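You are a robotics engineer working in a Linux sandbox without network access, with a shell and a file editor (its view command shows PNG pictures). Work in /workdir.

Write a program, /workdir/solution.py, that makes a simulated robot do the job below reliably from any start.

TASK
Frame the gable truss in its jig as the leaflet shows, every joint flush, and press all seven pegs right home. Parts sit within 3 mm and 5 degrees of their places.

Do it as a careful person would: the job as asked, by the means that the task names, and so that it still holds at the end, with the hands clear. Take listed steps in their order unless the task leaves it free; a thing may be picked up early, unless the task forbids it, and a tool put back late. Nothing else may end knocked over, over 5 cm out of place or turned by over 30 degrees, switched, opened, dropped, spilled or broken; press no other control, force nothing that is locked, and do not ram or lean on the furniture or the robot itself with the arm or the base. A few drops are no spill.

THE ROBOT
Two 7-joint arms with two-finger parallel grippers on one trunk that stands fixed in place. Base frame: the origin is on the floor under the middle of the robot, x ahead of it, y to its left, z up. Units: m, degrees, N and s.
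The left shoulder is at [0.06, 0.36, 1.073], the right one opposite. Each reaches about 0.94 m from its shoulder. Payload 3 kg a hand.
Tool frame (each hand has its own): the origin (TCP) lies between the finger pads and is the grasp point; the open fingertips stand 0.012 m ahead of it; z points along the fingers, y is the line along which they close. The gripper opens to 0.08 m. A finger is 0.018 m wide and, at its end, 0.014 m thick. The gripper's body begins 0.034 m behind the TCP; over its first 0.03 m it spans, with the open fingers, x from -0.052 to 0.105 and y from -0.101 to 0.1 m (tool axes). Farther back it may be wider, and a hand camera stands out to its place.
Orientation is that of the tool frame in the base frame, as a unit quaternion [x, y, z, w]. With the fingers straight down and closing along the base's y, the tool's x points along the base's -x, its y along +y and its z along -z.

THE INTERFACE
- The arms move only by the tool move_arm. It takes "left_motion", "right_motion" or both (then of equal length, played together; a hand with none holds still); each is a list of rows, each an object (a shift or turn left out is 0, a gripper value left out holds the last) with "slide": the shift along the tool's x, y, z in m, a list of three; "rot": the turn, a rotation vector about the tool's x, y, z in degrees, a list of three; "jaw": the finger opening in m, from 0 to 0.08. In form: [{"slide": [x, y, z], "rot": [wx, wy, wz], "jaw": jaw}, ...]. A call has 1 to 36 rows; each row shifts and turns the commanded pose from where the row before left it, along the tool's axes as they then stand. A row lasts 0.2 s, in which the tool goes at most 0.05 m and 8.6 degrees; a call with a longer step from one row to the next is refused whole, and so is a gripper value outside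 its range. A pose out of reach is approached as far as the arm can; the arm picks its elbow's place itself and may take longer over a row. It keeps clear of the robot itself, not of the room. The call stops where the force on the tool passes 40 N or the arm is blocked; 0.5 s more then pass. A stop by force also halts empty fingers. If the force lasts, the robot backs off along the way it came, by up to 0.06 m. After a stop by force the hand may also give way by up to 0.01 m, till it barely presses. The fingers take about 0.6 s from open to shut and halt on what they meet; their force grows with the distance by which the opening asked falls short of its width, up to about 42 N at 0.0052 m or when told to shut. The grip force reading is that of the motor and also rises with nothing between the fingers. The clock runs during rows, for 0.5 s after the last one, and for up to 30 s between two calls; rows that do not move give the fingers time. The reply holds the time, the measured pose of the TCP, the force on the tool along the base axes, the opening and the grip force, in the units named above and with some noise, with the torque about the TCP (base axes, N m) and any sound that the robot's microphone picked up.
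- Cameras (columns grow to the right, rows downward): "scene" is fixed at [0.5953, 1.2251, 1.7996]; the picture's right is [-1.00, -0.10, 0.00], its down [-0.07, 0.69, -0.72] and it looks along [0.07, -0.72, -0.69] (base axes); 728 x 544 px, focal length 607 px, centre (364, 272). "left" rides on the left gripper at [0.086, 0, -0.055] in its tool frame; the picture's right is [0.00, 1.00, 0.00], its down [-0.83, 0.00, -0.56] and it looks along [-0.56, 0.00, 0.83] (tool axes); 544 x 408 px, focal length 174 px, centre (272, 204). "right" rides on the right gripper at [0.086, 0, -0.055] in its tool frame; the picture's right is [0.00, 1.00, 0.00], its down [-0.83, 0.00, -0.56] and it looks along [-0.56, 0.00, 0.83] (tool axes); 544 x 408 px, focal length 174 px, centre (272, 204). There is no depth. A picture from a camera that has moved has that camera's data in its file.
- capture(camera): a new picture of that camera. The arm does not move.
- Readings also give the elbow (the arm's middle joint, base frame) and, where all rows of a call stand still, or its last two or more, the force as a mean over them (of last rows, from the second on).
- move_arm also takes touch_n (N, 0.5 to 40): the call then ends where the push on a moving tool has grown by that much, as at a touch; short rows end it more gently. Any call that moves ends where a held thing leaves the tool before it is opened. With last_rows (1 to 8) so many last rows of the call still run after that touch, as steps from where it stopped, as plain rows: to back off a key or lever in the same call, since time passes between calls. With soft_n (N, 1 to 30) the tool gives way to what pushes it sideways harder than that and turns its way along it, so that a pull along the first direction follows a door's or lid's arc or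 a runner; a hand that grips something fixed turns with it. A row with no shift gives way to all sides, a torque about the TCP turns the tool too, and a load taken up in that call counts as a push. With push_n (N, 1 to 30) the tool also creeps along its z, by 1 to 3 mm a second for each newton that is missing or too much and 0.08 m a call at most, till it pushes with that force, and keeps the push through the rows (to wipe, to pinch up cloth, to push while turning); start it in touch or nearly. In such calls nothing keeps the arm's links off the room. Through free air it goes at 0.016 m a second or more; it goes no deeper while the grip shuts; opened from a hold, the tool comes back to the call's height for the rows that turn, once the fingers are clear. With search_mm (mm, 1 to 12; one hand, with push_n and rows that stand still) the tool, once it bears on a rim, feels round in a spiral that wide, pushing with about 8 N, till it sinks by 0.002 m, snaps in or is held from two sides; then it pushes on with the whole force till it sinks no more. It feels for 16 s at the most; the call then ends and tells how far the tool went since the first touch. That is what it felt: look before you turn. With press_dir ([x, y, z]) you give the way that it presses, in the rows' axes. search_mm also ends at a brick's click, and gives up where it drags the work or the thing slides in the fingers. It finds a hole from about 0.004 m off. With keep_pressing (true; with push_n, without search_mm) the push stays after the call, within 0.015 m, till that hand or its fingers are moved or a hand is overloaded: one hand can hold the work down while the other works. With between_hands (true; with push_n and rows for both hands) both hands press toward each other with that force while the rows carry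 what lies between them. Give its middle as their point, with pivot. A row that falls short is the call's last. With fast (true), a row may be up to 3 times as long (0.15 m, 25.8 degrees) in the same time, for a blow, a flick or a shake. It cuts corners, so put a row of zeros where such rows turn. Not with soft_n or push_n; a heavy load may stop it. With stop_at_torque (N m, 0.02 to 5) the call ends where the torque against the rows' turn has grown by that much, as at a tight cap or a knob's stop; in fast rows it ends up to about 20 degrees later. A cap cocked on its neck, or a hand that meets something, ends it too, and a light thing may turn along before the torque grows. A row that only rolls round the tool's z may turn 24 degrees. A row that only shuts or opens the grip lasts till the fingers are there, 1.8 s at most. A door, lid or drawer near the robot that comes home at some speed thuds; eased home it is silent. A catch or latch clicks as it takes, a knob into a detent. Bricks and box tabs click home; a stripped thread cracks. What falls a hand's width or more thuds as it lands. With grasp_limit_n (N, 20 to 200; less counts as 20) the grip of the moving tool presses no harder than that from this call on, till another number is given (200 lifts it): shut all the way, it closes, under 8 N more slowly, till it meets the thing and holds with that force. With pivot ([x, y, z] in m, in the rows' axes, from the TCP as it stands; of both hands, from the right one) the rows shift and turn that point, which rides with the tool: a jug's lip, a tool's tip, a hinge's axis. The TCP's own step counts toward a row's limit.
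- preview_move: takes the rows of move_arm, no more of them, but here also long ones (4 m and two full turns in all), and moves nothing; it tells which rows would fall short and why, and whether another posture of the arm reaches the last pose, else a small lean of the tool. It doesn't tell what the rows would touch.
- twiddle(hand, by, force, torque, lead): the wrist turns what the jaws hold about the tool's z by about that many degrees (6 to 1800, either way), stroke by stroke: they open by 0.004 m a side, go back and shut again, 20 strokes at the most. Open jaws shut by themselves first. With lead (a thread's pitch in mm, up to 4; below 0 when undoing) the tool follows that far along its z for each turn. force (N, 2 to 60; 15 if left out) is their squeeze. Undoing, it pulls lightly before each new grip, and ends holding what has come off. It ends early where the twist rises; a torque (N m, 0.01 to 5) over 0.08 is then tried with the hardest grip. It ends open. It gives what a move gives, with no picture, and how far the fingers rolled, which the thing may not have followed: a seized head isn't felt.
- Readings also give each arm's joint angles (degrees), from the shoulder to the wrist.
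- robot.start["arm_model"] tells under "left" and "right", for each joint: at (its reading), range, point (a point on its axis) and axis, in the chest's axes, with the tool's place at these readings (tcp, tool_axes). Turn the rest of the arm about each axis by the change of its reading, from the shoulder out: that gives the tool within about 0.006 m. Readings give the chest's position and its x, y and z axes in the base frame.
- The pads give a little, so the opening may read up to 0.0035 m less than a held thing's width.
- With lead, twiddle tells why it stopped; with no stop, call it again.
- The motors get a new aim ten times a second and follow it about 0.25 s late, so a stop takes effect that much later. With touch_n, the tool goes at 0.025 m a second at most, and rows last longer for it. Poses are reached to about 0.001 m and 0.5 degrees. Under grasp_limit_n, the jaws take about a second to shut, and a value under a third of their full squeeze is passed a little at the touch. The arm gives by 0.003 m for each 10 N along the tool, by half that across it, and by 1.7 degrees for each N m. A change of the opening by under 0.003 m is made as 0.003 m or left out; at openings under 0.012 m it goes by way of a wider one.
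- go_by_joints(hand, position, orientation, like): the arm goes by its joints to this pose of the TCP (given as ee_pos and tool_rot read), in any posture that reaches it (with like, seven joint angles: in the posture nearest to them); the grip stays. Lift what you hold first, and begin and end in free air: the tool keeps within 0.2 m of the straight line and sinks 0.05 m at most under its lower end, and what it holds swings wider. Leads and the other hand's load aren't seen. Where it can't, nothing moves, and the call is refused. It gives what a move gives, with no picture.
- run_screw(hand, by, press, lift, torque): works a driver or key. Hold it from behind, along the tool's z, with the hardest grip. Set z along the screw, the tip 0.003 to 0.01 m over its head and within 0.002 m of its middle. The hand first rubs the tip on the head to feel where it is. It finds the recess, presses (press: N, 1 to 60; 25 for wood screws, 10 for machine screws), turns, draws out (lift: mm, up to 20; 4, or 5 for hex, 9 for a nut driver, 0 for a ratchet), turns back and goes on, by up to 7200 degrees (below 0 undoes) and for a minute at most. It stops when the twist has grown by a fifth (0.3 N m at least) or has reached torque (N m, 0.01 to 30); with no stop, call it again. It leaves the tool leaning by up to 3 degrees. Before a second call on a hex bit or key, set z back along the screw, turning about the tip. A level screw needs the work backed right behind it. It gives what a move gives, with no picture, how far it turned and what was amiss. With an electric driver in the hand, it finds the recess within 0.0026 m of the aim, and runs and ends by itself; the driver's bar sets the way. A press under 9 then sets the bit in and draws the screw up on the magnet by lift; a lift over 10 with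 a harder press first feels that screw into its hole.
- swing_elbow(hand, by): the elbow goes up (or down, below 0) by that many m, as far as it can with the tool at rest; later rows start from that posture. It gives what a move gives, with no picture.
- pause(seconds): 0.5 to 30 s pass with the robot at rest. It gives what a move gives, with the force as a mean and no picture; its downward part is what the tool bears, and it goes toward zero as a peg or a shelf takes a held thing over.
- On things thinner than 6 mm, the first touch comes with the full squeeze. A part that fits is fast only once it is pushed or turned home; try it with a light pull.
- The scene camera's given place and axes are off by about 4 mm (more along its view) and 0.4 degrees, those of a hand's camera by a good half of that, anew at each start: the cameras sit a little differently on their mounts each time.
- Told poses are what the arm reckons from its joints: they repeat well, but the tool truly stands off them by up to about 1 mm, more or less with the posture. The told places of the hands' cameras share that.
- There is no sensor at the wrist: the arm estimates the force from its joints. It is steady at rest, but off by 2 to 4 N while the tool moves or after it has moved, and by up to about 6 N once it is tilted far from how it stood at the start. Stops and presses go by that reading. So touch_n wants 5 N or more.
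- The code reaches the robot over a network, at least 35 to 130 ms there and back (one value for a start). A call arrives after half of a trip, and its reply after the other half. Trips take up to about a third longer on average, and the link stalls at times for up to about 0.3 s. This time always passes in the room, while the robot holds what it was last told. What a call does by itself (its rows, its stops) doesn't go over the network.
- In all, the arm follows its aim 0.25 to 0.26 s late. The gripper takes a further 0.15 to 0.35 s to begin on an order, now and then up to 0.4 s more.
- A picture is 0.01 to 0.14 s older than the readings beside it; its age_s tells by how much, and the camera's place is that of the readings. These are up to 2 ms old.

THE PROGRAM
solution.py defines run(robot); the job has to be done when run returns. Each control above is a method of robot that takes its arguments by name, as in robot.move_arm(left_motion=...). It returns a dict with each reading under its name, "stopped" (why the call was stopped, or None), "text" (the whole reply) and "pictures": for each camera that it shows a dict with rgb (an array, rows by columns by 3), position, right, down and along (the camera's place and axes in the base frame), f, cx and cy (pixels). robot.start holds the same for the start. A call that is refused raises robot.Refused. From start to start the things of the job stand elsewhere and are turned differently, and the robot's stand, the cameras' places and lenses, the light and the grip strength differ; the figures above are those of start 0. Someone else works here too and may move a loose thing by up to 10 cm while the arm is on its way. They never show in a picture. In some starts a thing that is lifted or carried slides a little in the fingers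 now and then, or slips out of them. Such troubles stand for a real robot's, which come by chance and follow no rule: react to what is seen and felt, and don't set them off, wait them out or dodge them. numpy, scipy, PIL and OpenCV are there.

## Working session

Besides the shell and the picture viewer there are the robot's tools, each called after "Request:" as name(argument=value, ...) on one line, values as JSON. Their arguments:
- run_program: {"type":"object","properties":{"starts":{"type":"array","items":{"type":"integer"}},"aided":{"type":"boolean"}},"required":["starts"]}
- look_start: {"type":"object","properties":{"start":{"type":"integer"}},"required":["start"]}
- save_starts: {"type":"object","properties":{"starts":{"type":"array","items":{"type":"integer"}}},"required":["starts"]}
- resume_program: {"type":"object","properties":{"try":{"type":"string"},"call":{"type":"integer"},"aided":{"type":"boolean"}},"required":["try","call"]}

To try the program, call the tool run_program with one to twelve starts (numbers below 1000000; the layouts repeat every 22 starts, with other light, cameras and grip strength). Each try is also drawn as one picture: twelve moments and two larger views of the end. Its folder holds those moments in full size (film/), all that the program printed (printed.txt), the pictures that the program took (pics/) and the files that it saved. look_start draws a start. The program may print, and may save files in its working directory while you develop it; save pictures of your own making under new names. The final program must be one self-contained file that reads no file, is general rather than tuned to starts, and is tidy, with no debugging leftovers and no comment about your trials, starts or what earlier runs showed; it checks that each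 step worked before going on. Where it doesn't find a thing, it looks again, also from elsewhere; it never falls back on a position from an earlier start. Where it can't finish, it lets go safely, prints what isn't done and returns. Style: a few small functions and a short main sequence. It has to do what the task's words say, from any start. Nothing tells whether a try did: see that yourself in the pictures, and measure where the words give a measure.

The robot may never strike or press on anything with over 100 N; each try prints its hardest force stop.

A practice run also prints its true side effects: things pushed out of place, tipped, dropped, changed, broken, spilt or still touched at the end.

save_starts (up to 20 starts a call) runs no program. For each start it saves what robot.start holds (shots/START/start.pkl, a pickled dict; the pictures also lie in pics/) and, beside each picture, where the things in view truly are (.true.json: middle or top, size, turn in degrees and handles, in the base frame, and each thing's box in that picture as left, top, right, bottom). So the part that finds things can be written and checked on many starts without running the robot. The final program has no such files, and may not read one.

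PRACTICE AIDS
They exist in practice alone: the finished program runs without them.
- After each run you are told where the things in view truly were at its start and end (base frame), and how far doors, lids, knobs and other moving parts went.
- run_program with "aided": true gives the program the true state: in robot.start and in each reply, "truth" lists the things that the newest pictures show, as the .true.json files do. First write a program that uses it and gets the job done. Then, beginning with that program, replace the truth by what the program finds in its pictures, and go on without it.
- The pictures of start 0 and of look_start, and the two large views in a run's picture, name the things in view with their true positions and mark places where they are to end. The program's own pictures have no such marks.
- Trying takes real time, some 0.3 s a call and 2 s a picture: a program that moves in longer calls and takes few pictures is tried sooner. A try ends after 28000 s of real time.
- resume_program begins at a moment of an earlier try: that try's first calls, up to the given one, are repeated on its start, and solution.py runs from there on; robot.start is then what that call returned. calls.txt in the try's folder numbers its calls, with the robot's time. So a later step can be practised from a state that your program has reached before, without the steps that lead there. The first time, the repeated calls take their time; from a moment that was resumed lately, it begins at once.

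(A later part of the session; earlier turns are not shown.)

```bash
cd /workdir && sed -n 980,1430p solution.py
```

```text
def offset(thing, pose, goal=HOME):
    """How far a thing's worst point is from the goal: sideways, and in height."""
    gaps = apply(pose, thing.core) - apply(goal, thing.core)
    return norm(gaps[:, :2], axis=1).max(), abs(gaps[:, 2]).max()


def stands_in(pose, hole):
    ends = apply(pose, [0 * Z, PEG_LENGTH * Z]) - hole
    return norm(ends[:, :2], axis=1).max() < 0.008 and ends[:, 2].min() < 0.031


def slipped(timber, grip, seen):
    """The grip after what has plainly slid or tipped; the rest is known better than a view so close shows it."""
    shift, pitch = (seen - grip)[:3, 3], turn_of(inv(grip) @ seen)[1]
    along = shift @ timber.axis
    shift -= (shift @ grip[:3, 1]) * grip[:3, 1] + along * (abs(along) < 0.003) * timber.axis
    return frame(shift) @ grip @ frame(turn=pitch * (abs(pitch) > 2) * Y)


class Carry:
    """One hand takes a thing in one grip (the tool's pose in the thing's frame) and lifts or slides it to a goal."""

    def __init__(self, bench, thing, arm, grip, goal, lifted):
        self.bench, self.thing, self.arm, self.grip, self.goal, self.lifted = bench, thing, arm, grip, goal, lifted
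        self.width = grip_width(thing, grip)
        self.taken = grip       # the grip before anything has slid in it
        self.disturbed = False  # whether the thing has come down on something, or fallen onto the board

    def run(self):
        """Do the carry, or take the thing back if it cannot be left at its goal. Then see where it really is."""
        if self.grasp():
            self.bench.racked = [peg for peg in self.bench.racked if peg is not self.thing]
            origin = self.arm.tool @ inv(self.grip)
            if not self.lifted:
                self.slide()
            elif not self.bring(self.goal) and not self.bring(origin):
                self.arm.set_down()
            self.bench.poses[self.thing] = self.arm.tool @ inv(self.grip)
        if not self.let_go():
            self.bench.seek(self.thing)
            self.disturbed |= floor_under(apply(self.bench.poses[self.thing], self.thing.core)).max() == 0

    def grasp(self):
        bench, thing, arm = self.bench, self.thing, self.bench.use(self.arm)
        pose = thing.squared(bench.poses[thing])
        tool, gap = pose @ self.grip, finger_room(bench, thing, pose, self.grip)
        arm.travel(raised(tool, max(0.03, 0.076 - tool[2, 3])), min(self.width + gap, OPEN))
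        if not bench.refit(thing, [bench.look(arm)], (6, 6, 1.5, 1, 1, 3 if thing in TIMBERS else 0.01), 11):
            return False
        tool = thing.squared(bench.poses[thing]) @ self.grip
        arm.move(raised(tool, max(0.027, 0.055 - tool[2, 3])))
        arm.move(tool, step=0.004, touch_n=10)
        if (arm.tool - tool)[2, 3] > 0.003 or not arm.close_on(self.width):
            return False
        self.grip = self.taken = self.grip @ frame((inv(tool) @ arm.tool)[:3, 3] * [1, 0, 1])
        return True

    def measure(self):
        """See how the thing sits in the fingers and, for a peg over a hole, just where that is."""
        bench, thing, arm = self.bench, self.thing, self.arm
        bench.poses[thing] = arm.tool @ inv(self.grip)
        view = bench.look(arm)
        turning = 1 if thing in TIMBERS else 0.01
        fast, loose = ((along, 1, down, 0.7, 5, turning) for along, down in ((1, 0.05), (6, 4)))
        fits = [fit(thing, arm.tool @ inv(grip), [view], slack, reach, bench.others(thing))
                for grip, slack, reach in ((self.taken, fast, 7), (self.taken, loose, 16), (self.grip, loose, 16))]
        pose, share = fits[np.argmax([share - 0.08 * rank for rank, (_, share) in enumerate(fits)])]
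        if share > 0.55:
            seen = inv(pose) @ arm.tool
            self.grip = slipped(thing, self.taken, seen) if thing in TIMBERS else seen
        if thing in PEGS and any(stands_in(self.goal, hole) for hole in HOLES):
            hole, share = fit(PEG_HOLE, raised(self.goal, -PEG_START), [view], (3, 3, 0.01, 0.01, 0.01, 0.01), 5)
            if share > 0.6:
                self.goal = raised(hole, PEG_START)

    def slide(self):
        tool = self.goal @ self.grip
        self.arm.move(raised(tool, (self.arm.tool - tool)[2, 3]), step=0.012)

    def bring(self, goal):
        """Lift the thing over to a goal and lower it. Returns whether it can be let go there."""
        arm, tool, self.goal = self.arm, goal @ self.grip, goal
        hang = tool[2, 3] - apply(goal, np.vstack(self.thing.prisms))[:, 2].min()
        if arm.holds(self.width):
            arm.move(raised(arm.tool, 0.025), step=0.008)
        if arm.holds(self.width):
            arm.travel(raised(tool, HOVER), height=CARRY_HEIGHT + hang, step=0.025)
        return arm.is_at(raised(tool, HOVER)) and self.lower()

    def lower(self):
        """Line the thing up and ease it down onto its goal, trying a little to each side where it catches."""
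        arm, tool = self.arm, self.goal @ self.grip
        for aside in (0.002 if self.thing in PEGS else 0.0012) * np.array([0 * X, 0 * X, -X, X, Y, -Y]):
            for _ in range(3):
                if not arm.holds(self.width):
                    return False
                arm.move(raised(tool, HOVER), step=0.01)
                before = self.grip
                self.measure()
                tool = frame(frame(turn=bearing(tool[:, 0]) * Z)[:3, :3] @ aside) @ self.goal @ self.grip
                if max(offset(self.thing, inv(self.grip), inv(before))) < 0.006:
                    break
            arm.move(raised(tool, HOVER - 0.005), step=0.005)
            arm.move(raised(tool, -0.005), step=0.003, touch_n=10)
            if (arm.tool - tool)[2, 3] < 0.004:
                return True
            self.disturbed = True
        return self.thing in TIMBERS

    def let_go(self):
        arm, held = self.arm, self.arm.holds(self.width)
        arm.set_jaw(min(max(arm.jaw, self.width + 0.006, arm.width + 0.006 * (arm.jaw == 0)), OPEN))
        arm.move(raised(arm.tool, max(0.03, 0.105 - arm.tool[2, 3])), step=0.012)
        return held and self.bench.refit(self.thing, [self.bench.look(arm)], (2, 2, 5, 1, 1, 1), 11)


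# ---------------------------------------------------------------- planning

def timber_grips(timber, pose, lifted):
    """Ways to hold a timber that lies like this, as (cost, grip). To slide it, any hold will do."""
    rolls = round(timber.roll(pose))
    lying, (width, height) = timber.lying(rolls), timber.section(rolls)
    leeway, cants = (0.045, [0]) if lifted else (0.2, [0, -8, 8])
    spots = [(shift, 0, height - 0.01) for shift in (timber.solid if rolls else timber.shifts) if abs(shift) <= leeway]
    spots += [] if rolls or 0 in timber.shifts else [(0, 0, timber.centre[2, 3])]
    choices = itertools.product(spots, (0, 0.006), (0, 180), range(-24, 31, 6), cants)
    grips = [(5 * (spot[0] / leeway) ** 2 + abs(lean) / 10 + abs(cant) + 200 * rise,
              inv(lying) @ pointing_down(spot + rise * Z, flip, lean) @ frame(turn=cant * X))
             for spot, rise, flip, lean, cant in choices]
    return [(cost, grip) for cost, grip in grips if not timber.holds(apply(grip, hand_points(width + 0.016))).any()]


def peg_grips(upright):
    """Ways to hold a peg, as (cost, grip): by its top to set it upright, else across or by both ends."""
    if upright:
        return ([(abs(lean) / 10, Peg.centre @ pointing_down((0, 0, 0), 0, lean)) for lean in range(-30, 43, 6)]
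                + [(5, Peg.centre @ pointing_down((-0.0105, 0, -0.003), 0, lean)) for lean in (36, 45)])
    middle = frame(PEG_LENGTH / 2 * Z, -90 * Y)
    return ([(abs(x) * 50 + abs(lean) / 20, middle @ pointing_down((x, 0, 0.0075 + abs(lean) / 8000), 0, lean))
             for x in (0, -0.012, 0.012, -0.024, 0.024) for lean in (0, -20, 20)]
            + [(2 + abs(y) * 200, middle @ pointing_down((0, y, 0.0075), 90)) for y in (0, -0.006, 0.006)])


def alike(thing, pose):
    """The poses that cannot be told from this one: a peg may be turned about its axis, and end for end."""
    pose = thing.squared(pose)
    if thing not in PEGS:
        return [pose]
    axis = pose[:3, 2]
    level = frame(pose[:3, 3], bearing(axis) * Z) @ frame(turn=np.degrees(np.arctan2(norm(axis[:2]), axis[2])) * Y)
    return [level @ flip @ frame(turn=spin * Z)
            for flip in (HOME, frame(PEG_LENGTH * Z, 180 * X)) for spin in range(0, 360, 15)]


def stance(bench, thing, arm, grip, pose):
    """The easiest way for an arm to hold a thing there in this grip, as (strain, the thing's pose)."""
    ways = [(max(arm.strain(p @ grip), arm.strain(raised(p @ grip, 0.07))) + 5 * abs((p @ grip)[2, 1]), p)
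            for p in alike(thing, pose) if (p @ grip)[2, 2] < -0.55]
    return next((way for way in sorted(ways, key=lambda w: w[0])
                 if way[0] < np.inf and finger_room(bench, thing, way[1], grip)), (np.inf, None))


def has_room(bench, thing, pose, margin):
    """Whether the thing would be clear of the others there."""
    points = apply(pose, thing.table[::3, :3] / 1000)
    around = lattice((-margin, 0, margin), (-margin, margin), points[:, 2].min() + np.array([0.005, 0.025]))
    return not bench.clashes(np.vstack(points * [1, 1, 0] + around[:, None]), thing)


def lies_free(bench, thing, pose, margin):
    """Whether the thing would lie on one level there, on the bench and clear of the others."""
    points = apply(pose, thing.table[:, :3] / 1000)
    supported = np.ptp(floor_under(points)) == 0 and points[:, 0].min() > BENCH_FRONT
    return supported and has_room(bench, thing, pose, margin)


def resting_places(bench, thing):
    """Free places on and round the board where a thing can wait for another grip."""
    spots, rolls = [lattice([0.17], (-0.28, -0.2, 0.2, 0.28), range(0, 360, 30))], 0
    if thing in PEGS:
        spots += [lattice((-0.14, 0.05), (-0.42, -0.33, -0.15, 0.15, 0.33), range(0, 180, 30))]
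    else:
        spots += [lattice((-0.14, 0.13), (-0.3, -0.2, 0, 0.2), (90, -90)),
                  lattice([0.08], (-0.5, -0.42, 0.42, 0.5), (0, 180))]
        rolls = round(thing.roll(bench.poses[thing]))
    poses = [frame((*spot[:2], floor_under(spot)), spot[2] * Z) @ thing.lying(rolls) for spot in np.vstack(spots)]
    yield from (pose for pose in poses if lies_free(bench, thing, pose, 0.01))


def sliding_places(bench, timber):
    """Places nearer the robot to which a timber can be slid in a straight line."""
    start = bench.poses[timber]
    for yaw in range(90, 271, 15):
        way = [frame(frame(turn=yaw * Z)[:3, 0] * d) @ start for d in np.arange(0.02, 0.21, 0.02)]
        yield from list(itertools.takewhile(lambda pose: lies_free(bench, timber, pose, 0.005), way))[1::2]


def plan_carry(bench, thing, stages, variety=0.0):
    """The next carry toward a thing's place, or None.

    Each stage is (goals, grips, whether it is lifted). The first one ends in the place itself; each later one
    is needed only where those before it are out of reach, and ends where one of them can begin.
    `variety` blurs the costs, so that a grip that keeps failing gives way to another.
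    """
    def best_from(pose):
        best = (np.inf, None, None)
        for cost, carry in sorted(carries, key=lambda c: c[0]):
            if cost < best[0]:
                strain, start = stance(bench, thing, carry.arm, carry.grip, pose)
                best = min(best, (cost + strain, carry, start), key=lambda c: c[0])
        return best

    carries = []
    for number, (places, grips, lifted) in enumerate(stages):
        goals = sorted(((4 + 1.5 * best_from(pose)[0] if number else 0, pose) for pose in places), key=lambda g: g[0])
        for arm, (cost, grip) in itertools.product(bench.arms, grips):
            ends = ((onward, *stance(bench, thing, arm, grip, goal)) for onward, goal in goals if onward < np.inf)
            for onward, strain, goal in itertools.islice((end for end in ends if end[1] < np.inf), 3):
                total = cost + onward + strain + variety * CHANCE.random()
                carries.append((total, Carry(bench, thing, arm, grip, goal, lifted)))
        cost, carry, start = best_from(bench.poses[thing])
        if cost < 5 + 5 * number:
            break
    if carry and thing in PEGS:
        bench.poses[thing] = start
    return carry


# ---------------------------------------------------------------- raking

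def timber_strokes(bench, timber):
    """Ways to hook shut fingertips behind a timber and draw it nearer or into the open, as (arm, tool, way)."""
    pose, strokes = bench.poses[timber], []
    core, rest = apply(pose, timber.core), np.vstack([apply(p, other.core) for other, p in bench.others(timber)])
    arm, middle = bench.arm_near(core.mean(0)), core.mean(0)
    shoulder = apply(arm.base, arm.shoulder)
    for yaw in bearing(pose[:3, :3] @ timber.axis) + np.arange(0, 360, 15):
        way = 0.06 * frame(turn=yaw * Z)[:3, 0]
        if (norm(middle + way - shoulder) > max(0.82, norm(middle - shoulder) - 0.02) or abs(middle + way)[1] > 0.68
                or not all(lies_free(bench, timber, frame(share * way) @ pose, 0) for share in (0.5, 1))):
            continue
        room = min(cdist(core[::7] + way, rest[::7]).min(), 0.04)
        tips = core[core[:, 2] > core[:, 2].max() - 0.004] - 0.3 * way
        wood = timber.holds(apply(inv(pose), [tips, tips + 0.2 * way, tips + 0.45 * way]))
        for tip, lean, spin in itertools.product(tips[(wood.T == [0, 0, 1]).all(1)], range(0, 41, 5), (0, 180)):
            tool = pointing_down(tip, arm.heading(tip), lean) @ frame(-0.011 * Z, (spin + arm.heading(tip) - yaw) * Z)
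            askew = abs(np.cross(tip - middle, unit(way))[2])
            strokes.append((arm.strain(tool) + lean / 50 + 10 * askew - 40 * room, tool, 1.2 * way))
    for cost, tool, way in sorted(strokes, key=lambda s: s[0]):
        if cost < 8 and not bench.clashes(apply(tool, hand_points(0))):
            yield arm, tool, way


def peg_strokes(bench, peg):
    """Ways to put shut fingertips on a peg that lies in a corner and draw it to where a grip has most room."""
    def room(points, way):
        return cdist((points + way)[:, :2], walls[walls[:, 2] > middle[2], :2]).min(initial=0.015)

    pose = alike(peg, bench.poses[peg])[0]
    middle, across = apply(pose, PEG_LENGTH / 2 * Z), pose[:3, 1]
    spine = apply(pose, np.linspace(0.005 * Z, 0.05 * Z, 9))
    walls = ground(middle[:2] + lattice(*[np.arange(-0.1, 0.1, 0.002)] * 2), bench.others(peg))
    fingers = [apply(pose @ grip, np.outer((1, -1), Y) * (grip_width(peg, grip) / 2 + 0.01))
               for _, grip in peg_grips(False)]
    ways = lattice((0, -0.012, 0.012, -0.024, 0.024), (0, -0.003, 0.003, -0.01, 0.01)) @ [np.cross(Z, across), across]
    for way in sorted(ways[1:], key=lambda way: 0.1 * way[0] - max(room(pair, way) for pair in fingers)):
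        roll = way @ across * across
        shifts = [shift for shift in (-roll / 2, 0.005 * across, -0.005 * across) if norm(shift + roll) < 0.009]
        for shift, yaw, arm in itertools.product(shifts, range(0, 360, 90), bench.arms):
            tool = pointing_down(middle + shift + (PEG_RADIUS + 0.014) * Z, bearing(across) + yaw)
            if room(spine, way) > 0.004 and arm.strain(tool) < 2:
                yield arm, tool, way + roll


def rake_out(bench, thing, strokes):
    """Roll or drag a thing from where no grip reaches it, by the first stroke for which there is room."""
    for arm, tool, way in strokes:
        swept = np.vstack([apply(tool, hand_points(0)) + share * way for share in (0, 0.5, 1)])
        if not bench.clashes(swept, thing):
            bench.use(arm).travel(raised(tool, 0.045), 0)
            arm.move(raised(tool, -0.006 * (thing in PEGS)), step=0.003, touch_n=6)
            if thing in PEGS and arm.force[2] < 4:
                arm.nudge(-0.0015 * Z)
            arm.nudge(way, step=0.002, touch_n=15)
            arm.move(raised(arm.tool, 0.06), step=0.008)
            return bench.seek(thing)
    raise Trouble("no hand can take the %s where it lies" % thing.name)


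# ---------------------------------------------------------------- the job

TRIES = 14                  # carries allowed for one part


def unplaced(bench):
    return [timber for timber in TIMBERS
            if timber not in bench.poses or np.greater(offset(timber, bench.poses[timber]), (0.003, 0.004)).any()]


def topmost(bench, timber, pose=None):
    """The timber itself, or the later one that has to come off it first (if it lay in this pose)."""
    lifted = raised(bench.poses[timber] if pose is None else pose, 0.02)
    return next((topmost(bench, later) for later in TIMBERS[TIMBERS.index(timber) + 1:]
                 if overlap(timber, lifted, [(later, bench.poses[later])]) > 0.01), timber)


def stage(bench, timber, goals, lifted=True):
    return goals, timber_grips(timber, bench.poses[timber], lifted), lifted


def plan_aside(bench, wanted):
    """A carry that lays aside a timber which keeps the hands from the wanted one or its place, or None."""
    def gap(thing, pose):
        core = apply(pose, thing.core[::3])
        return min(cdist(core, apply(bench.poses[wanted], wanted.core)).min(), cdist(core, wanted.core).min() + 0.06)

    near = sorted((t for t in unplaced(bench) if gap(t, bench.poses[t]) < 0.1), key=lambda t: gap(t, bench.poses[t]))
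    for timber in (topmost(bench, neighbour) for neighbour in near):
        if timber is not wanted:
            places = (place for place in resting_places(bench, timber) if gap(timber, place) > 0.1)
            carry = plan_carry(bench, timber, [stage(bench, timber, places)])
            if carry:
                return carry
    return None


def plan_timber(bench, timber, goals, variety):
    stages = [stage(bench, timber, goals), stage(bench, timber, resting_places(bench, timber)),
              stage(bench, timber, sliding_places(bench, timber), lifted=False)]
    free = timber is topmost(bench, timber) is topmost(bench, timber, HOME)
    return free and plan_carry(bench, timber, stages, variety) or plan_aside(bench, timber)


def brink_places(bench, timber):
    """Places on the board's front edge from which a fallen timber would roll down toward its underside."""
    rolls = round(timber.roll(bench.poses[timber]))
    way = np.sign(rolls)
    for y in np.arange(-0.3, 0.31, 0.05):
        place, landed = (frame((BOARD_FRONT + x, y, z), 90 * way * Z) @ timber.lying(turns)
                         for x, z, turns in ((0.007, 0, rolls), (-0.045, BENCH, rolls - way)))
        if has_room(bench, timber, place, 0.012) and has_room(bench, timber, landed, 0.012):
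            yield place


def tip_over(bench, timber, arm):
    """Push a timber off the board's front edge with the shut fingertips."""
    rolls = round(timber.roll(bench.poses[timber]))
    width, height = timber.section(rolls)
    y = apply(bench.poses[timber] @ inv(timber.lying(rolls)), timber.solid[0] * X)[1]
    start = pointing_down((BOARD_FRONT + width / 2 + 0.024, y, height + 0.004), 0)
    bench.use(arm).travel(raised(start, 0.04), 0)
    if not arm.move(start, step=0.004, touch_n=12):
        arm.nudge(-(width / 2 + 0.04) * X, touch_n=12)
    arm.move(raised(arm.tool, 0.06), step=0.012)
    bench.seek(timber)


def true_up(bench, timber):
    """Slide a timber that lies a little off right onto its lines, unless a later one already holds it there."""
    sideways, height = offset(timber, bench.poses[timber])
    if 0.0014 < sideways < 0.012 and height < 0.004 and topmost(bench, timber) in unplaced(bench) + [timber]:
        carry = plan_carry(bench, timber, [stage(bench, timber, [HOME], lifted=False)])
        if carry:
            carry.run()


def advance(bench, timber, variety):
    """One step toward a timber's place. One that has fallen over is first rolled back, a quarter turn at a time."""
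    fallen = round(timber.roll(bench.poses[timber]))
    goals = list(brink_places(bench, timber)) if fallen else [HOME]
    carry = plan_timber(bench, timber, goals, variety)
    if not carry:
        return rake_out(bench, timber, timber_strokes(bench, timber))
    carry.run()
    if fallen and any(max(offset(timber, bench.poses[timber], goal)) < 0.006 for goal in goals):
        tip_over(bench, timber, carry.arm)
    elif carry.disturbed or not unplaced(bench):
        bench.inspect()
    for lower in TIMBERS[:4]:
        if lower is timber or carry.disturbed:
            true_up(bench, lower)


def frame_truss(bench):
    """Lay the timbers in the leaflet's order; one that is pushed out of its place is freed and laid again."""
    tries = Counter()
    while unplaced(bench):
        timber = unplaced(bench)[0]
        tries[timber] += 1
        if tries[timber] > TRIES:
            raise Trouble("the %s would not go into its place" % timber.name)
        advance(bench, timber, max(0, tries[timber] - 2))


def press_peg(bench, carry, hole):
    """Push a peg that stands in its hole with the shut fingertips. Returns whether it went right home."""
    arm, tool = bench.use(carry.arm), carry.goal @ carry.grip
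    tool[:3, 3] = hole + PEG_LENGTH * Z - 0.013 * tool[:3, 2]
    arm.snaps = 0
    for _ in range(3):
        arm.travel(raised(tool, 0.035), 0)
        arm.move(raised(tool, 0.008), step=0.003, touch_n=8)
        arm.press(33)
        home = -0.006 < (arm.tool - tool)[2, 3] < (0.007 if arm.snaps else 0.002)
        arm.move(raised(tool, 0.035), step=0.02)
        if home:
            return True
    return False


def drive_peg(bench, peg, hole):
    """Stand a peg in its hole, if need be by way of the last hole, which both hands reach, and press it home."""
    for tries in range(TRIES):
        stages = [([frame(hole + PEG_START * Z)], peg_grips(True), True),
                  ([frame(HOLES[-1] + PEG_START * Z)], peg_grips(True), True),
                  (resting_places(bench, peg), peg_grips(False), True)]
        carry = plan_carry(bench, peg, stages, max(0, tries - 1))
        if carry:
            carry.run()
        else:
            rake_out(bench, peg, peg_strokes(bench, peg))
        if stands_in(bench.poses[peg], hole):
            carry = plan_carry(bench, peg, stages[:1])
            if carry and press_peg(bench, carry, hole):
                bench.poses[peg] = frame(hole)
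                return
            bench.seek(peg)
    raise Trouble("a peg would not go home")


def run(robot):
    bench, driven = Bench(robot), 0
    try:
        measure_bench(bench)
        frame_truss(bench)
        for peg, hole in zip(PEGS, HOLES):
            drive_peg(bench, peg, hole)
            driven += 1
    except Exception as trouble:    # whatever went wrong, the hands must let go safely
        left = [timber.name for timber in unplaced(bench)] + ["%d of the pegs" % (len(PEGS) - driven)]
        print("Stopped: %s. Not in place: %s." % (trouble, ", ".join(left)))
    for arm in bench.arms:
        with contextlib.suppress(robot.Refused):
            arm.set_down()
            arm.park()
```

Request:
run_program(starts=[51,52,53,54,55,56,57,58,60,61,62,63], aided=false)

```text
start 51: the program ran to its end; ended at 1041 s after 483 calls; force stops 0; side effects: none; picture: runs/037_start51/film.png
truly, at the start (base frame, m): tie beam middle [0.541, 0.12, 0.759], turned -87.0 degrees; king post middle [0.827, 0.728, 0.759], turned -150.0 degrees; left strut middle [0.609, 0.617, 0.759], turned -100.0 degrees; right strut middle [0.652, -0.459, 0.759], turned 168.0 degrees; left rafter middle [0.904, 0.558, 0.759], turned -6.0 degrees; right rafter middle [0.764, -0.258, 0.759], turned -1.0 degrees; oak peg middle [0.57, -0.33, 0.775], turned -92.0 degrees; oak peg middle [0.613, -0.331, 0.775], turned -92.0 degrees; oak peg middle [0.656, -0.333, 0.775], turned -92.0 degrees; oak peg middle [0.699, -0.335, 0.775], turned -92.0 degrees; oak peg middle [0.569, -0.372, 0.775], turned -92.0 degrees; oak peg middle [0.612, -0.373, 0.775], turned -92.0 degrees; oak peg middle [0.655, -0.375, 0.775], turned -92.0 degrees; peg block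 middle [0.634, -0.353, 0.754], turned -92.0 degrees
truly, at the end (base frame, m): tie beam middle [0.694, 0.15, 0.771], turned -90.0 degrees; king post middle [0.78, 0.15, 0.771], turned 0.0 degrees; left strut middle [0.779, 0.209, 0.771], turned -127.0 degrees; right strut middle [0.778, 0.091, 0.771], turned -53.0 degrees; left rafter middle [0.766, 0.314, 0.771], turned -53.0 degrees; right rafter middle [0.766, -0.014, 0.771], turned -127.0 degrees; oak peg middle [0.812, 0.253, 0.78], turned -115.0 degrees; oak peg middle [0.694, 0.15, 0.78], turned -156.0 degrees; oak peg middle [0.694, 0.41, 0.78], turned -32.0 degrees; oak peg middle [0.877, 0.165, 0.78], turned -41.0 degrees; oak peg middle [0.877, 0.135, 0.78], turned -6.0 degrees; peg block middle [0.634, -0.353, 0.754], turned -92.0 degrees

start 52: the program ran to its end; ended at 1056 s after 517 calls; force stops 1, the hardest at 40 N; side effects: none; picture: runs/037_start52/film.png
truly, at the start (base frame, m): tie beam middle [0.487, 0.165, 0.759], turned -91.0 degrees; king post middle [0.701, 0.725, 0.759], turned -33.0 degrees; left strut middle [0.512, 0.685, 0.759], turned 98.0 degrees; right strut middle [0.499, -0.3, 0.759], turned -101.0 degrees; left rafter middle [0.758, 0.572, 0.759], turned 0.0 degrees; right rafter middle [0.77, -0.258, 0.759], turned 1.0 degrees; oak peg middle [0.592, -0.338, 0.775], turned -92.0 degrees; oak peg middle [0.635, -0.339, 0.775], turned -92.0 degrees; oak peg middle [0.678, -0.341, 0.775], turned -92.0 degrees; oak peg middle [0.721, -0.342, 0.775], turned -92.0 degrees; oak peg middle [0.591, -0.38, 0.775], turned -92.0 degrees; oak peg middle [0.634, -0.381, 0.775], turned -92.0 degrees; oak peg middle [0.677, -0.383, 0.775], turned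 -92.0 degrees; peg block middle [0.656, -0.361, 0.754], turned -92.0 degrees
truly, at the end (base frame, m): tie beam middle [0.644, 0.15, 0.771], turned -90.0 degrees; king post middle [0.731, 0.15, 0.771], turned 0.0 degrees; left strut middle [0.729, 0.209, 0.771], turned -127.0 degrees; right strut middle [0.728, 0.092, 0.771], turned -53.0 degrees; left rafter middle [0.716, 0.314, 0.771], turned -53.0 degrees; right rafter middle [0.716, -0.013, 0.771], turned -127.0 degrees; oak peg middle [0.762, 0.253, 0.78], turned -26.0 degrees; oak peg middle [0.644, 0.15, 0.78], turned -55.0 degrees; oak peg middle [0.761, 0.048, 0.78], turned -141.0 degrees; oak peg middle [0.644, -0.109, 0.78], turned -69.0 degrees; oak peg middle [0.644, 0.41, 0.78], turned -34.0 degrees; oak peg middle [0.828, 0.165, 0.78], turned -27.0 degrees; oak peg middle [0.828, 0.135, 0.78], turned -27.0 degrees; peg block middle [0.656, -0.361, 0.754], turned -92.0 degrees

start 53: the program ran to its end; ended at 995 s after 478 calls; force stops 0; side effects: none; picture: runs/037_start53/film.png
truly, at the start (base frame, m): tie beam middle [0.484, 0.291, 0.759], turned -92.0 degrees; king post middle [0.787, 0.865, 0.759], turned 28.0 degrees; left strut middle [0.484, 0.733, 0.759], turned -87.0 degrees; right strut middle [0.513, -0.18, 0.759], turned -94.0 degrees; left rafter middle [0.789, 0.712, 0.759], turned -2.0 degrees; right rafter middle [0.829, -0.153, 0.759], turned 0.0 degrees; oak peg middle [0.701, -0.233, 0.775], turned -100.0 degrees; oak peg middle [0.744, -0.24, 0.775], turned -100.0 degrees; oak peg middle [0.786, -0.247, 0.775], turned -100.0 degrees; oak peg middle [0.828, -0.255, 0.775], turned -100.0 degrees; oak peg middle [0.694, -0.274, 0.775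], turned -100.0 degrees; oak peg middle [0.736, -0.282, 0.775], turned -100.0 degrees; oak peg middle [0.779, -0.289, 0.775], turned -100.0 degrees; peg block middle [0.761, -0.265, 0.754], turned -100.0 degrees
truly, at the end (base frame, m): tie beam middle [0.644, 0.3, 0.771], turned -90.0 degrees; king post middle [0.731, 0.3, 0.771], turned 0.0 degrees; left strut middle [0.729, 0.359, 0.771], turned -127.0 degrees; right strut middle [0.729, 0.241, 0.771], turned -53.0 degrees; left rafter middle [0.716, 0.464, 0.771], turned -53.0 degrees; right rafter middle [0.716, 0.136, 0.771], turned -127.0 degrees; oak peg middle [0.762, 0.403, 0.78], turned -40.0 degrees; oak peg middle [0.644, 0.3, 0.78], turned -32.0 degrees; oak peg middle [0.761, 0.197, 0.78], turned -70.0 degrees; oak peg middle [0.643, 0.04, 0.78], turned -83.0 degrees; oak peg middle [0.644, 0.56, 0.78], turned -17.0 degrees; oak peg middle [0.828, 0.315, 0.78], turned -42.0 degrees; oak peg middle [0.828, 0.285, 0.78], turned -54.0 degrees

start 54: the program ran to its end; ended at 1036 s after 482 calls; force stops 0; side effects: none; picture: runs/037_start54/film.png
truly, at the start (base frame, m): tie beam middle [0.472, 0.215, 0.759], turned -91.0 degrees; king post middle [0.733, 0.792, 0.759], turned 35.0 degrees; left strut middle [0.537, 0.743, 0.759], turned 98.0 degrees; right strut middle [0.549, -0.341, 0.759], turned -4.0 degrees; left rafter middle [0.723, 0.624, 0.759], turned -1.0 degrees; right rafter middle [0.763, -0.226, 0.759], turned -4.0 degrees; oak peg middle [0.681, -0.305, 0.775], turned -96.0 degrees; oak peg middle [0.724, -0.309, 0.775], turned -96.0 degrees; oak peg middle [0.767, -0.314, 0.775], turned -96.0 degrees; oak peg middle [0.81, -0.318, 0.775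], turned -96.0 degrees; oak peg middle [0.677, -0.347, 0.775], turned -96.0 degrees; oak peg middle [0.72, -0.351, 0.775], turned -96.0 degrees; oak peg middle [0.763, -0.355, 0.775], turned -96.0 degrees; peg block middle [0.743, -0.332, 0.754], turned -96.0 degrees
truly, at the end (base frame, m): tie beam middle [0.644, 0.2, 0.771], turned -90.0 degrees; king post middle [0.73, 0.2, 0.771], turned 0.0 degrees; left strut middle [0.729, 0.259, 0.771], turned -127.0 degrees; right strut middle [0.728, 0.141, 0.771], turned -54.0 degrees; left rafter middle [0.717, 0.364, 0.771], turned -53.0 degrees; right rafter middle [0.716, 0.036, 0.771], turned -127.0 degrees; oak peg middle [0.762, 0.303, 0.78], turned -41.0 degrees; oak peg middle [0.644, 0.2, 0.78], turned 11.0 degrees; oak peg middle [0.761, 0.097, 0.78], turned -11.0 degrees; oak peg middle [0.643, -0.06, 0.78], turned -71.0 degrees; oak peg middle [0.644, 0.46, 0.78], turned -18.0 degrees; oak peg middle [0.827, 0.214, 0.78], turned -27.0 degrees; oak peg middle [0.827, 0.185, 0.78], turned -34.0 degrees; peg block middle [0.743, -0.332, 0.754], turned -96.0 degrees

start 55: the program ran to its end; ended at 930 s after 431 calls; force stops 0; side effects: none; picture: runs/037_start55/film.png
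truly, at the start (base frame, m): tie beam middle [0.497, 0.216, 0.759], turned -91.0 degrees; king post middle [0.68, 0.756, 0.759], turned 177.0 degrees; left strut middle [0.468, 0.694, 0.759], turned -91.0 degrees; right strut middle [0.507, -0.307, 0.759], turned 115.0 degrees; left rafter middle [0.786, 0.678, 0.759], turned -2.0 degrees; right rafter middle [0.743, -0.173, 0.759], turned 0.0 degrees; oak peg middle [0.613, -0.235, 0.775], turned -95.0 degrees; oak peg middle [0.655, -0.238, 0.775], turned -95.0 degrees; oak peg middle [0.698, -0.241, 0.775], turned -95.0 degrees; oak peg middle [0.741, -0.245, 0.775], turned -95.0 degrees; oak peg middle [0.609, -0.276, 0.775], turned -95.0 degrees; oak peg middle [0.652, -0.28, 0.775], turned -95.0 degrees; oak peg middle [0.695, -0.283, 0.775], turned -95.0 degrees; peg block middle [0.675, -0.261, 0.754], turned -95.0 degrees
truly, at the end (base frame, m): tie beam middle [0.644, 0.25, 0.771], turned -90.0 degrees; king post middle [0.731, 0.249, 0.771], turned 0.0 degrees; left strut middle [0.729, 0.308, 0.771], turned -127.0 degrees; right strut middle [0.729, 0.191, 0.771], turned -53.0 degrees; left rafter middle [0.717, 0.413, 0.771], turned -53.0 degrees; right rafter middle [0.716, 0.086, 0.771], turned -127.0 degrees; oak peg middle [0.762, 0.352, 0.78], turned -8.0 degrees; oak peg middle [0.644, 0.51, 0.78], turned 34.0 degrees; oak peg middle [0.828, 0.264, 0.78], turned -37.0 degrees; oak peg middle [0.828, 0.235, 0.78], turned -70.0 degrees; peg block middle [0.675, -0.261, 0.754], turned -95.0 degrees

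start 56: the program ran to its end; ended at 879 s after 422 calls; force stops 0; side effects: none; picture: runs/037_start56/film.png
truly, at the start (base frame, m): tie beam middle [0.492, 0.312, 0.759], turned -93.0 degrees; king post middle [0.725, 0.897, 0.759], turned -10.0 degrees; left strut middle [0.482, 0.824, 0.759], turned -82.0 degrees; right strut middle [0.538, -0.197, 0.759], turned 60.0 degrees; left rafter middle [0.794, 0.784, 0.759], turned -4.0 degrees; right rafter middle [0.746, -0.072, 0.759], turned -1.0 degrees; oak peg middle [0.678, -0.182, 0.775], turned -76.0 degrees; oak peg middle [0.719, -0.171, 0.775], turned -76.0 degrees; oak peg middle [0.761, -0.161, 0.775], turned -76.0 degrees; oak peg middle [0.803, -0.15, 0.775], turned -76.0 degrees; oak peg middle [0.688, -0.222, 0.775], turned -76.0 degrees; oak peg middle [0.73, -0.212, 0.775], turned -76.0 degrees; oak peg middle [0.771, -0.201, 0.775], turned -76.0 degrees; peg block middle [0.745, -0.186, 0.754], turned -76.0 degrees
truly, at the end (base frame, m): tie beam middle [0.644, 0.35, 0.771], turned -90.0 degrees; king post middle [0.731, 0.349, 0.771], turned 0.0 degrees; left strut middle [0.728, 0.408, 0.771], turned -127.0 degrees; right strut middle [0.729, 0.291, 0.771], turned -54.0 degrees; left rafter middle [0.716, 0.513, 0.771], turned -53.0 degrees; right rafter middle [0.716, 0.186, 0.771], turned -127.0 degrees; oak peg middle [0.644, 0.61, 0.78], turned 50.0 degrees; oak peg middle [0.828, 0.364, 0.78], turned 12.0 degrees; oak peg middle [0.761, 0.247, 0.78], turned -48.0 degrees; oak peg middle [0.644, 0.09, 0.78], turned -56.0 degrees; oak peg middle [0.762, 0.452, 0.78], turned -93.0 degrees; oak peg middle [0.828, 0.334, 0.78], turned -21.0 degrees

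start 57: the program ran to its end; ended at 899 s after 441 calls; force stops 0; side effects: none; picture: runs/037_start57/film.png
truly, at the start (base frame, m): tie beam middle [0.535, 0.147, 0.759], turned -90.0 degrees; king post middle [0.785, 0.72, 0.759], turned 31.0 degrees; left strut middle [0.546, 0.578, 0.759], turned -84.0 degrees; right strut middle [0.525, -0.306, 0.759], turned -84.0 degrees; left rafter middle [0.808, 0.564, 0.759], turned 1.0 degrees; right rafter middle [0.804, -0.256, 0.759], turned 0.0 degrees; oak peg middle [0.611, -0.404, 0.775], turned -73.0 degrees; oak peg middle [0.652, -0.392, 0.775], turned -73.0 degrees; oak peg middle [0.693, -0.379, 0.775], turned -73.0 degrees; oak peg middle [0.734, -0.366, 0.775], turned -73.0 degrees; oak peg middle [0.623, -0.444, 0.775], turned -73.0 degrees; oak peg middle [0.664, -0.432, 0.775], turned -73.0 degrees; oak peg middle [0.705, -0.419, 0.775], turned -73.0 degrees; peg block middle [0.679, -0.405, 0.754], turned -73.0 degrees
truly, at the end (base frame, m): tie beam middle [0.694, 0.149, 0.771], turned -90.0 degrees; king post middle [0.781, 0.149, 0.771], turned 0.0 degrees; left strut middle [0.779, 0.208, 0.771], turned -127.0 degrees; right strut middle [0.779, 0.09, 0.771], turned -53.0 degrees; left rafter middle [0.766, 0.313, 0.771], turned -53.0 degrees; right rafter middle [0.766, -0.014, 0.771], turned -127.0 degrees; oak peg middle [0.694, 0.409, 0.78], turned -15.0 degrees; oak peg middle [0.878, 0.164, 0.78], turned -35.0 degrees; oak peg middle [0.877, 0.134, 0.78], turned -71.0 degrees; oak peg middle [0.693, -0.111, 0.78], turned -48.0 degrees; oak peg middle [0.811, 0.252, 0.78], turned -22.0 degrees; oak peg middle [0.694, 0.149, 0.78], turned -101.0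 degrees; oak peg middle [0.811, 0.046, 0.78], turned -115.0 degrees; peg block middle [0.678, -0.405, 0.754], turned -73.0 degrees

start 58: the program ran to its end; ended at 1124 s after 544 calls; force stops 0; side effects: none; picture: runs/037_start58/film.png
truly, at the start (base frame, m): tie beam middle [0.486, 0.169, 0.759], turned -92.0 degrees; king post middle [0.717, 0.698, 0.759], turned 176.0 degrees; left strut middle [0.485, 0.646, 0.759], turned -96.0 degrees; right strut middle [0.538, -0.347, 0.759], turned -127.0 degrees; left rafter middle [0.804, 0.612, 0.759], turned -3.0 degrees; right rafter middle [0.789, -0.21, 0.759], turned 2.0 degrees; oak peg middle [0.711, -0.29, 0.775], turned -104.0 degrees; oak peg middle [0.752, -0.3, 0.775], turned -104.0 degrees; oak peg middle [0.794, -0.311, 0.775], turned -104.0 degrees; oak peg middle [0.836, -0.321, 0.775], turned -104.0 degrees; oak peg middle [0.7, -0.331, 0.775], turned -104.0 degrees; oak peg middle [0.742, -0.341, 0.775], turned -104.0 degrees; oak peg middle [0.784, -0.352, 0.775], turned -104.0 degrees; peg block middle [0.768, -0.326, 0.754], turned -104.0 degrees
truly, at the end (base frame, m): tie beam middle [0.644, 0.199, 0.771], turned -90.0 degrees; king post middle [0.731, 0.2, 0.771], turned 0.0 degrees; left strut middle [0.729, 0.259, 0.771], turned -127.0 degrees; right strut middle [0.729, 0.141, 0.771], turned -53.0 degrees; left rafter middle [0.716, 0.363, 0.771], turned -53.0 degrees; right rafter middle [0.717, 0.036, 0.771], turned -127.0 degrees; oak peg middle [0.762, 0.303, 0.78], turned -54.0 degrees; oak peg middle [0.762, 0.097, 0.78], turned -27.0 degrees; oak peg middle [0.644, 0.459, 0.78], turned -27.0 degrees; oak peg middle [0.827, 0.215, 0.78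], turned -48.0 degrees; oak peg middle [0.827, 0.185, 0.78], turned -123.0 degrees; peg block middle [0.768, -0.326, 0.754], turned -104.0 degrees

start 60: the program ran to its end; ended at 1303 s after 583 calls; force stops 0; side effects: none; picture: runs/037_start60/film.png
truly, at the start (base frame, m): tie beam middle [0.496, 0.186, 0.759], turned -87.0 degrees; king post middle [0.763, 0.77, 0.759], turned -29.0 degrees; left strut middle [0.521, 0.73, 0.759], turned 133.0 degrees; right strut middle [0.491, -0.354, 0.759], turned 90.0 degrees; left rafter middle [0.77, 0.613, 0.759], turned 1.0 degrees; right rafter middle [0.753, -0.22, 0.759], turned 0.0 degrees; oak peg middle [0.567, -0.361, 0.775], turned -55.0 degrees; oak peg middle [0.602, -0.336, 0.775], turned -55.0 degrees; oak peg middle [0.637, -0.311, 0.775], turned -55.0 degrees; oak peg middle [0.672, -0.287, 0.775], turned -55.0 degrees; oak peg middle [0.591, -0.395, 0.775], turned -55.0 degrees; oak peg middle [0.626, -0.37, 0.775], turned -55.0 degrees; oak peg middle [0.661, -0.346, 0.775], turned -55.0 degrees; peg block middle [0.631, -0.341, 0.754], turned -55.0 degrees
truly, at the end (base frame, m): tie beam middle [0.644, 0.2, 0.771], turned -90.0 degrees; king post middle [0.731, 0.2, 0.771], turned 0.0 degrees; left strut middle [0.728, 0.259, 0.771], turned -127.0 degrees; right strut middle [0.729, 0.142, 0.771], turned -53.0 degrees; left rafter middle [0.716, 0.364, 0.771], turned -53.0 degrees; right rafter middle [0.717, 0.037, 0.771], turned -127.0 degrees; oak peg middle [0.643, 0.46, 0.78], turned 25.0 degrees; oak peg middle [0.828, 0.215, 0.78], turned -9.0 degrees; oak peg middle [0.828, 0.186, 0.78], turned 5.0 degrees; oak peg middle [0.644, -0.06, 0.78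], turned -32.0 degrees; oak peg middle [0.761, 0.303, 0.78], turned 17.0 degrees; oak peg middle [0.644, 0.2, 0.78], turned -104.0 degrees; oak peg middle [0.762, 0.098, 0.78], turned -116.0 degrees; peg block middle [0.631, -0.341, 0.754], turned -55.0 degrees

start 61: the program ran to its end; ended at 852 s after 407 calls; force stops 1, the hardest at 46 N; side effects: none; picture: runs/037_start61/film.png
truly, at the start (base frame, m): tie beam middle [0.484, 0.209, 0.759], turned -87.0 degrees; king post middle [0.784, 0.773, 0.759], turned -167.0 degrees; left strut middle [0.485, 0.642, 0.759], turned -81.0 degrees; right strut middle [0.484, -0.288, 0.759], turned 93.0 degrees; left rafter middle [0.761, 0.664, 0.759], turned -2.0 degrees; right rafter middle [0.757, -0.163, 0.759], turned -2.0 degrees; oak peg middle [0.552, -0.259, 0.775], turned -80.0 degrees; oak peg middle [0.594, -0.251, 0.775], turned -80.0 degrees; oak peg middle [0.636, -0.244, 0.775], turned -80.0 degrees; oak peg middle [0.679, -0.236, 0.775], turned -80.0 degrees; oak peg middle [0.559, -0.3, 0.775], turned -80.0 degrees; oak peg middle [0.601, -0.292, 0.775], turned -80.0 degrees; oak peg middle [0.644, -0.285, 0.775], turned -80.0 degrees; peg block middle [0.619, -0.268, 0.754], turned -80.0 degrees
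truly, at the end (base frame, m): tie beam middle [0.644, 0.25, 0.771], turned -90.0 degrees; king post middle [0.731, 0.25, 0.771], turned 0.0 degrees; left strut middle [0.729, 0.309, 0.771], turned -127.0 degrees; right strut middle [0.729, 0.191, 0.771], turned -53.0 degrees; left rafter middle [0.716, 0.413, 0.771], turned -53.0 degrees; right rafter middle [0.716, 0.086, 0.771], turned -127.0 degrees; oak peg middle [0.762, 0.353, 0.78], turned -35.0 degrees; oak peg middle [0.828, 0.265, 0.78], turned -17.0 degrees; oak peg middle [0.828, 0.235, 0.78], turned -66.0 degrees; oak peg middle [0.644, -0.01, 0.78], turned -70.0 degrees; oak peg middle [0.643, 0.51, 0.779], turned 52.0 degrees; oak peg middle [0.644, 0.25, 0.78], turned -150.0 degrees; oak peg middle [0.762, 0.147, 0.78], turned -159.0 degrees; peg block middle [0.619, -0.268, 0.754], turned -80.0 degrees

start 62: the program ran to its end; ended at 1148 s after 566 calls; force stops 1, the hardest at 40 N; side effects: none; picture: runs/037_start62/film.png
truly, at the start (base frame, m): tie beam middle [0.489, 0.437, 0.759], turned -88.0 degrees; king post middle [0.791, 0.874, 0.759], turned -2.0 degrees; left strut middle [0.541, 0.933, 0.759], turned -107.0 degrees; right strut middle [0.499, -0.215, 0.759], turned 82.0 degrees; left rafter middle [0.815, 0.769, 0.759], turned -10.0 degrees; right rafter middle [0.725, -0.078, 0.759], turned -5.0 degrees; oak peg middle [0.592, -0.182, 0.775], turned -85.0 degrees; oak peg middle [0.635, -0.178, 0.775], turned -85.0 degrees; oak peg middle [0.678, -0.175, 0.775], turned -85.0 degrees; oak peg middle [0.72, -0.171, 0.775], turned -85.0 degrees; oak peg middle [0.596, -0.224, 0.775], turned -85.0 degrees; oak peg middle [0.639, -0.22, 0.775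], turned -85.0 degrees; oak peg middle [0.681, -0.216, 0.775], turned -85.0 degrees; peg block middle [0.658, -0.197, 0.754], turned -85.0 degrees
truly, at the end (base frame, m): tie beam middle [0.644, 0.35, 0.771], turned -90.0 degrees; king post middle [0.731, 0.35, 0.771], turned 0.0 degrees; left strut middle [0.729, 0.409, 0.771], turned -127.0 degrees; right strut middle [0.729, 0.291, 0.771], turned -53.0 degrees; left rafter middle [0.717, 0.514, 0.771], turned -53.0 degrees; right rafter middle [0.717, 0.186, 0.771], turned -127.0 degrees; oak peg middle [0.762, 0.453, 0.78], turned -41.0 degrees; oak peg middle [0.762, 0.248, 0.78], turned -38.0 degrees; oak peg middle [0.644, 0.61, 0.78], turned -12.0 degrees; oak peg middle [0.828, 0.365, 0.78], turned -45.0 degrees; oak peg middle [0.828, 0.335, 0.78], turned 34.0 degrees

start 63: the program ran to its end; ended at 1017 s after 491 calls; force stops 0; side effects: none; picture: runs/037_start63/film.png
truly, at the start (base frame, m): tie beam middle [0.494, 0.178, 0.759], turned -90.0 degrees; king post middle [0.719, 0.737, 0.759], turned 169.0 degrees; left strut middle [0.479, 0.635, 0.759], turned -93.0 degrees; right strut middle [0.482, -0.334, 0.759], turned -76.0 degrees; left rafter middle [0.748, 0.612, 0.759], turned -6.0 degrees; right rafter middle [0.776, -0.282, 0.759], turned 3.0 degrees; oak peg middle [0.705, -0.366, 0.775], turned -124.0 degrees; oak peg middle [0.741, -0.39, 0.775], turned -124.0 degrees; oak peg middle [0.776, -0.414, 0.775], turned -124.0 degrees; oak peg middle [0.812, -0.438, 0.775], turned -124.0 degrees; oak peg middle [0.681, -0.401, 0.775], turned -124.0 degrees; oak peg middle [0.717, -0.425, 0.775], turned -124.0 degrees; oak peg middle [0.753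, -0.449, 0.775], turned -124.0 degrees; peg block middle [0.747, -0.42, 0.754], turned -124.0 degrees
truly, at the end (base frame, m): tie beam middle [0.644, 0.15, 0.771], turned -90.0 degrees; king post middle [0.731, 0.149, 0.771], turned 0.0 degrees; left strut middle [0.729, 0.208, 0.771], turned -127.0 degrees; right strut middle [0.729, 0.091, 0.771], turned -53.0 degrees; left rafter middle [0.716, 0.313, 0.771], turned -53.0 degrees; right rafter middle [0.716, -0.014, 0.771], turned -127.0 degrees; oak peg middle [0.762, 0.252, 0.78], turned -68.0 degrees; oak peg middle [0.644, 0.41, 0.78], turned -49.0 degrees; oak peg middle [0.828, 0.164, 0.78], turned -56.0 degrees; oak peg middle [0.827, 0.135, 0.78], turned -58.0 degrees; peg block middle [0.747, -0.42, 0.754], turned -124.0 degrees
```

```bash
cd /workdir/runs; for d in 037_*; do echo "$d printed: [$(cat $d/printed.txt | head -3)] pics: $(ls $d/pics | wc -l)"; done; ls 037_start55 037_start55/film; tail -25 037_start55/calls.txt | cut -c1-260; ls 037_start55/pics | tail -6
```

```text
037_start51 printed: [] pics: 178
037_start52 printed: [] pics: 200
037_start53 printed: [] pics: 172
037_start54 printed: [] pics: 176
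037_start55 printed: [] pics: 164
037_start56 printed: [] pics: 154
037_start57 printed: [] pics: 156
037_start58 printed: [] pics: 190
037_start60 printed: [] pics: 216
037_start61 printed: [] pics: 148
037_start62 printed: [] pics: 204
037_start63 printed: [] pics: 186
037_start55:
calls.txt
film
film.png
pics
printed.txt
solution.py

037_start55/film:
00_0s.png
01_29s.png
02_65s.png
03_117s.png
04_183s.png
05_236s.png
06_312s.png
07_388s.png
08_491s.png
09_609s.png
10_791s.png
11_930s.png
407 879.0 s capture
408 880.1 s move_arm
409 882.8 s move_arm
410 885.1 s move_arm
411 886.9 s move_arm
412 888.2 s move_arm
413 892.2 s move_arm
414 893.2 s move_arm
415 893.2 s capture
416 894.5 s move_arm
417 900.5 s move_arm
418 901.6 s move_arm
419 903.4 s move_arm
420 903.5 s capture
421 908.4 s move_arm
422 913.4 s move_arm
423 916.7 s move_arm
424 917.9 s move_arm
425 919.1 s move_arm
426 920.2 s move_arm
427 921.4 s move_arm
428 922.6 s move_arm
429 923.7 s move_arm
430 925.4 s move_arm
431 930.4 s move_arm
452_right.json
452_right.png
460_right.json
460_right.png
465_right.json
465_right.png
```

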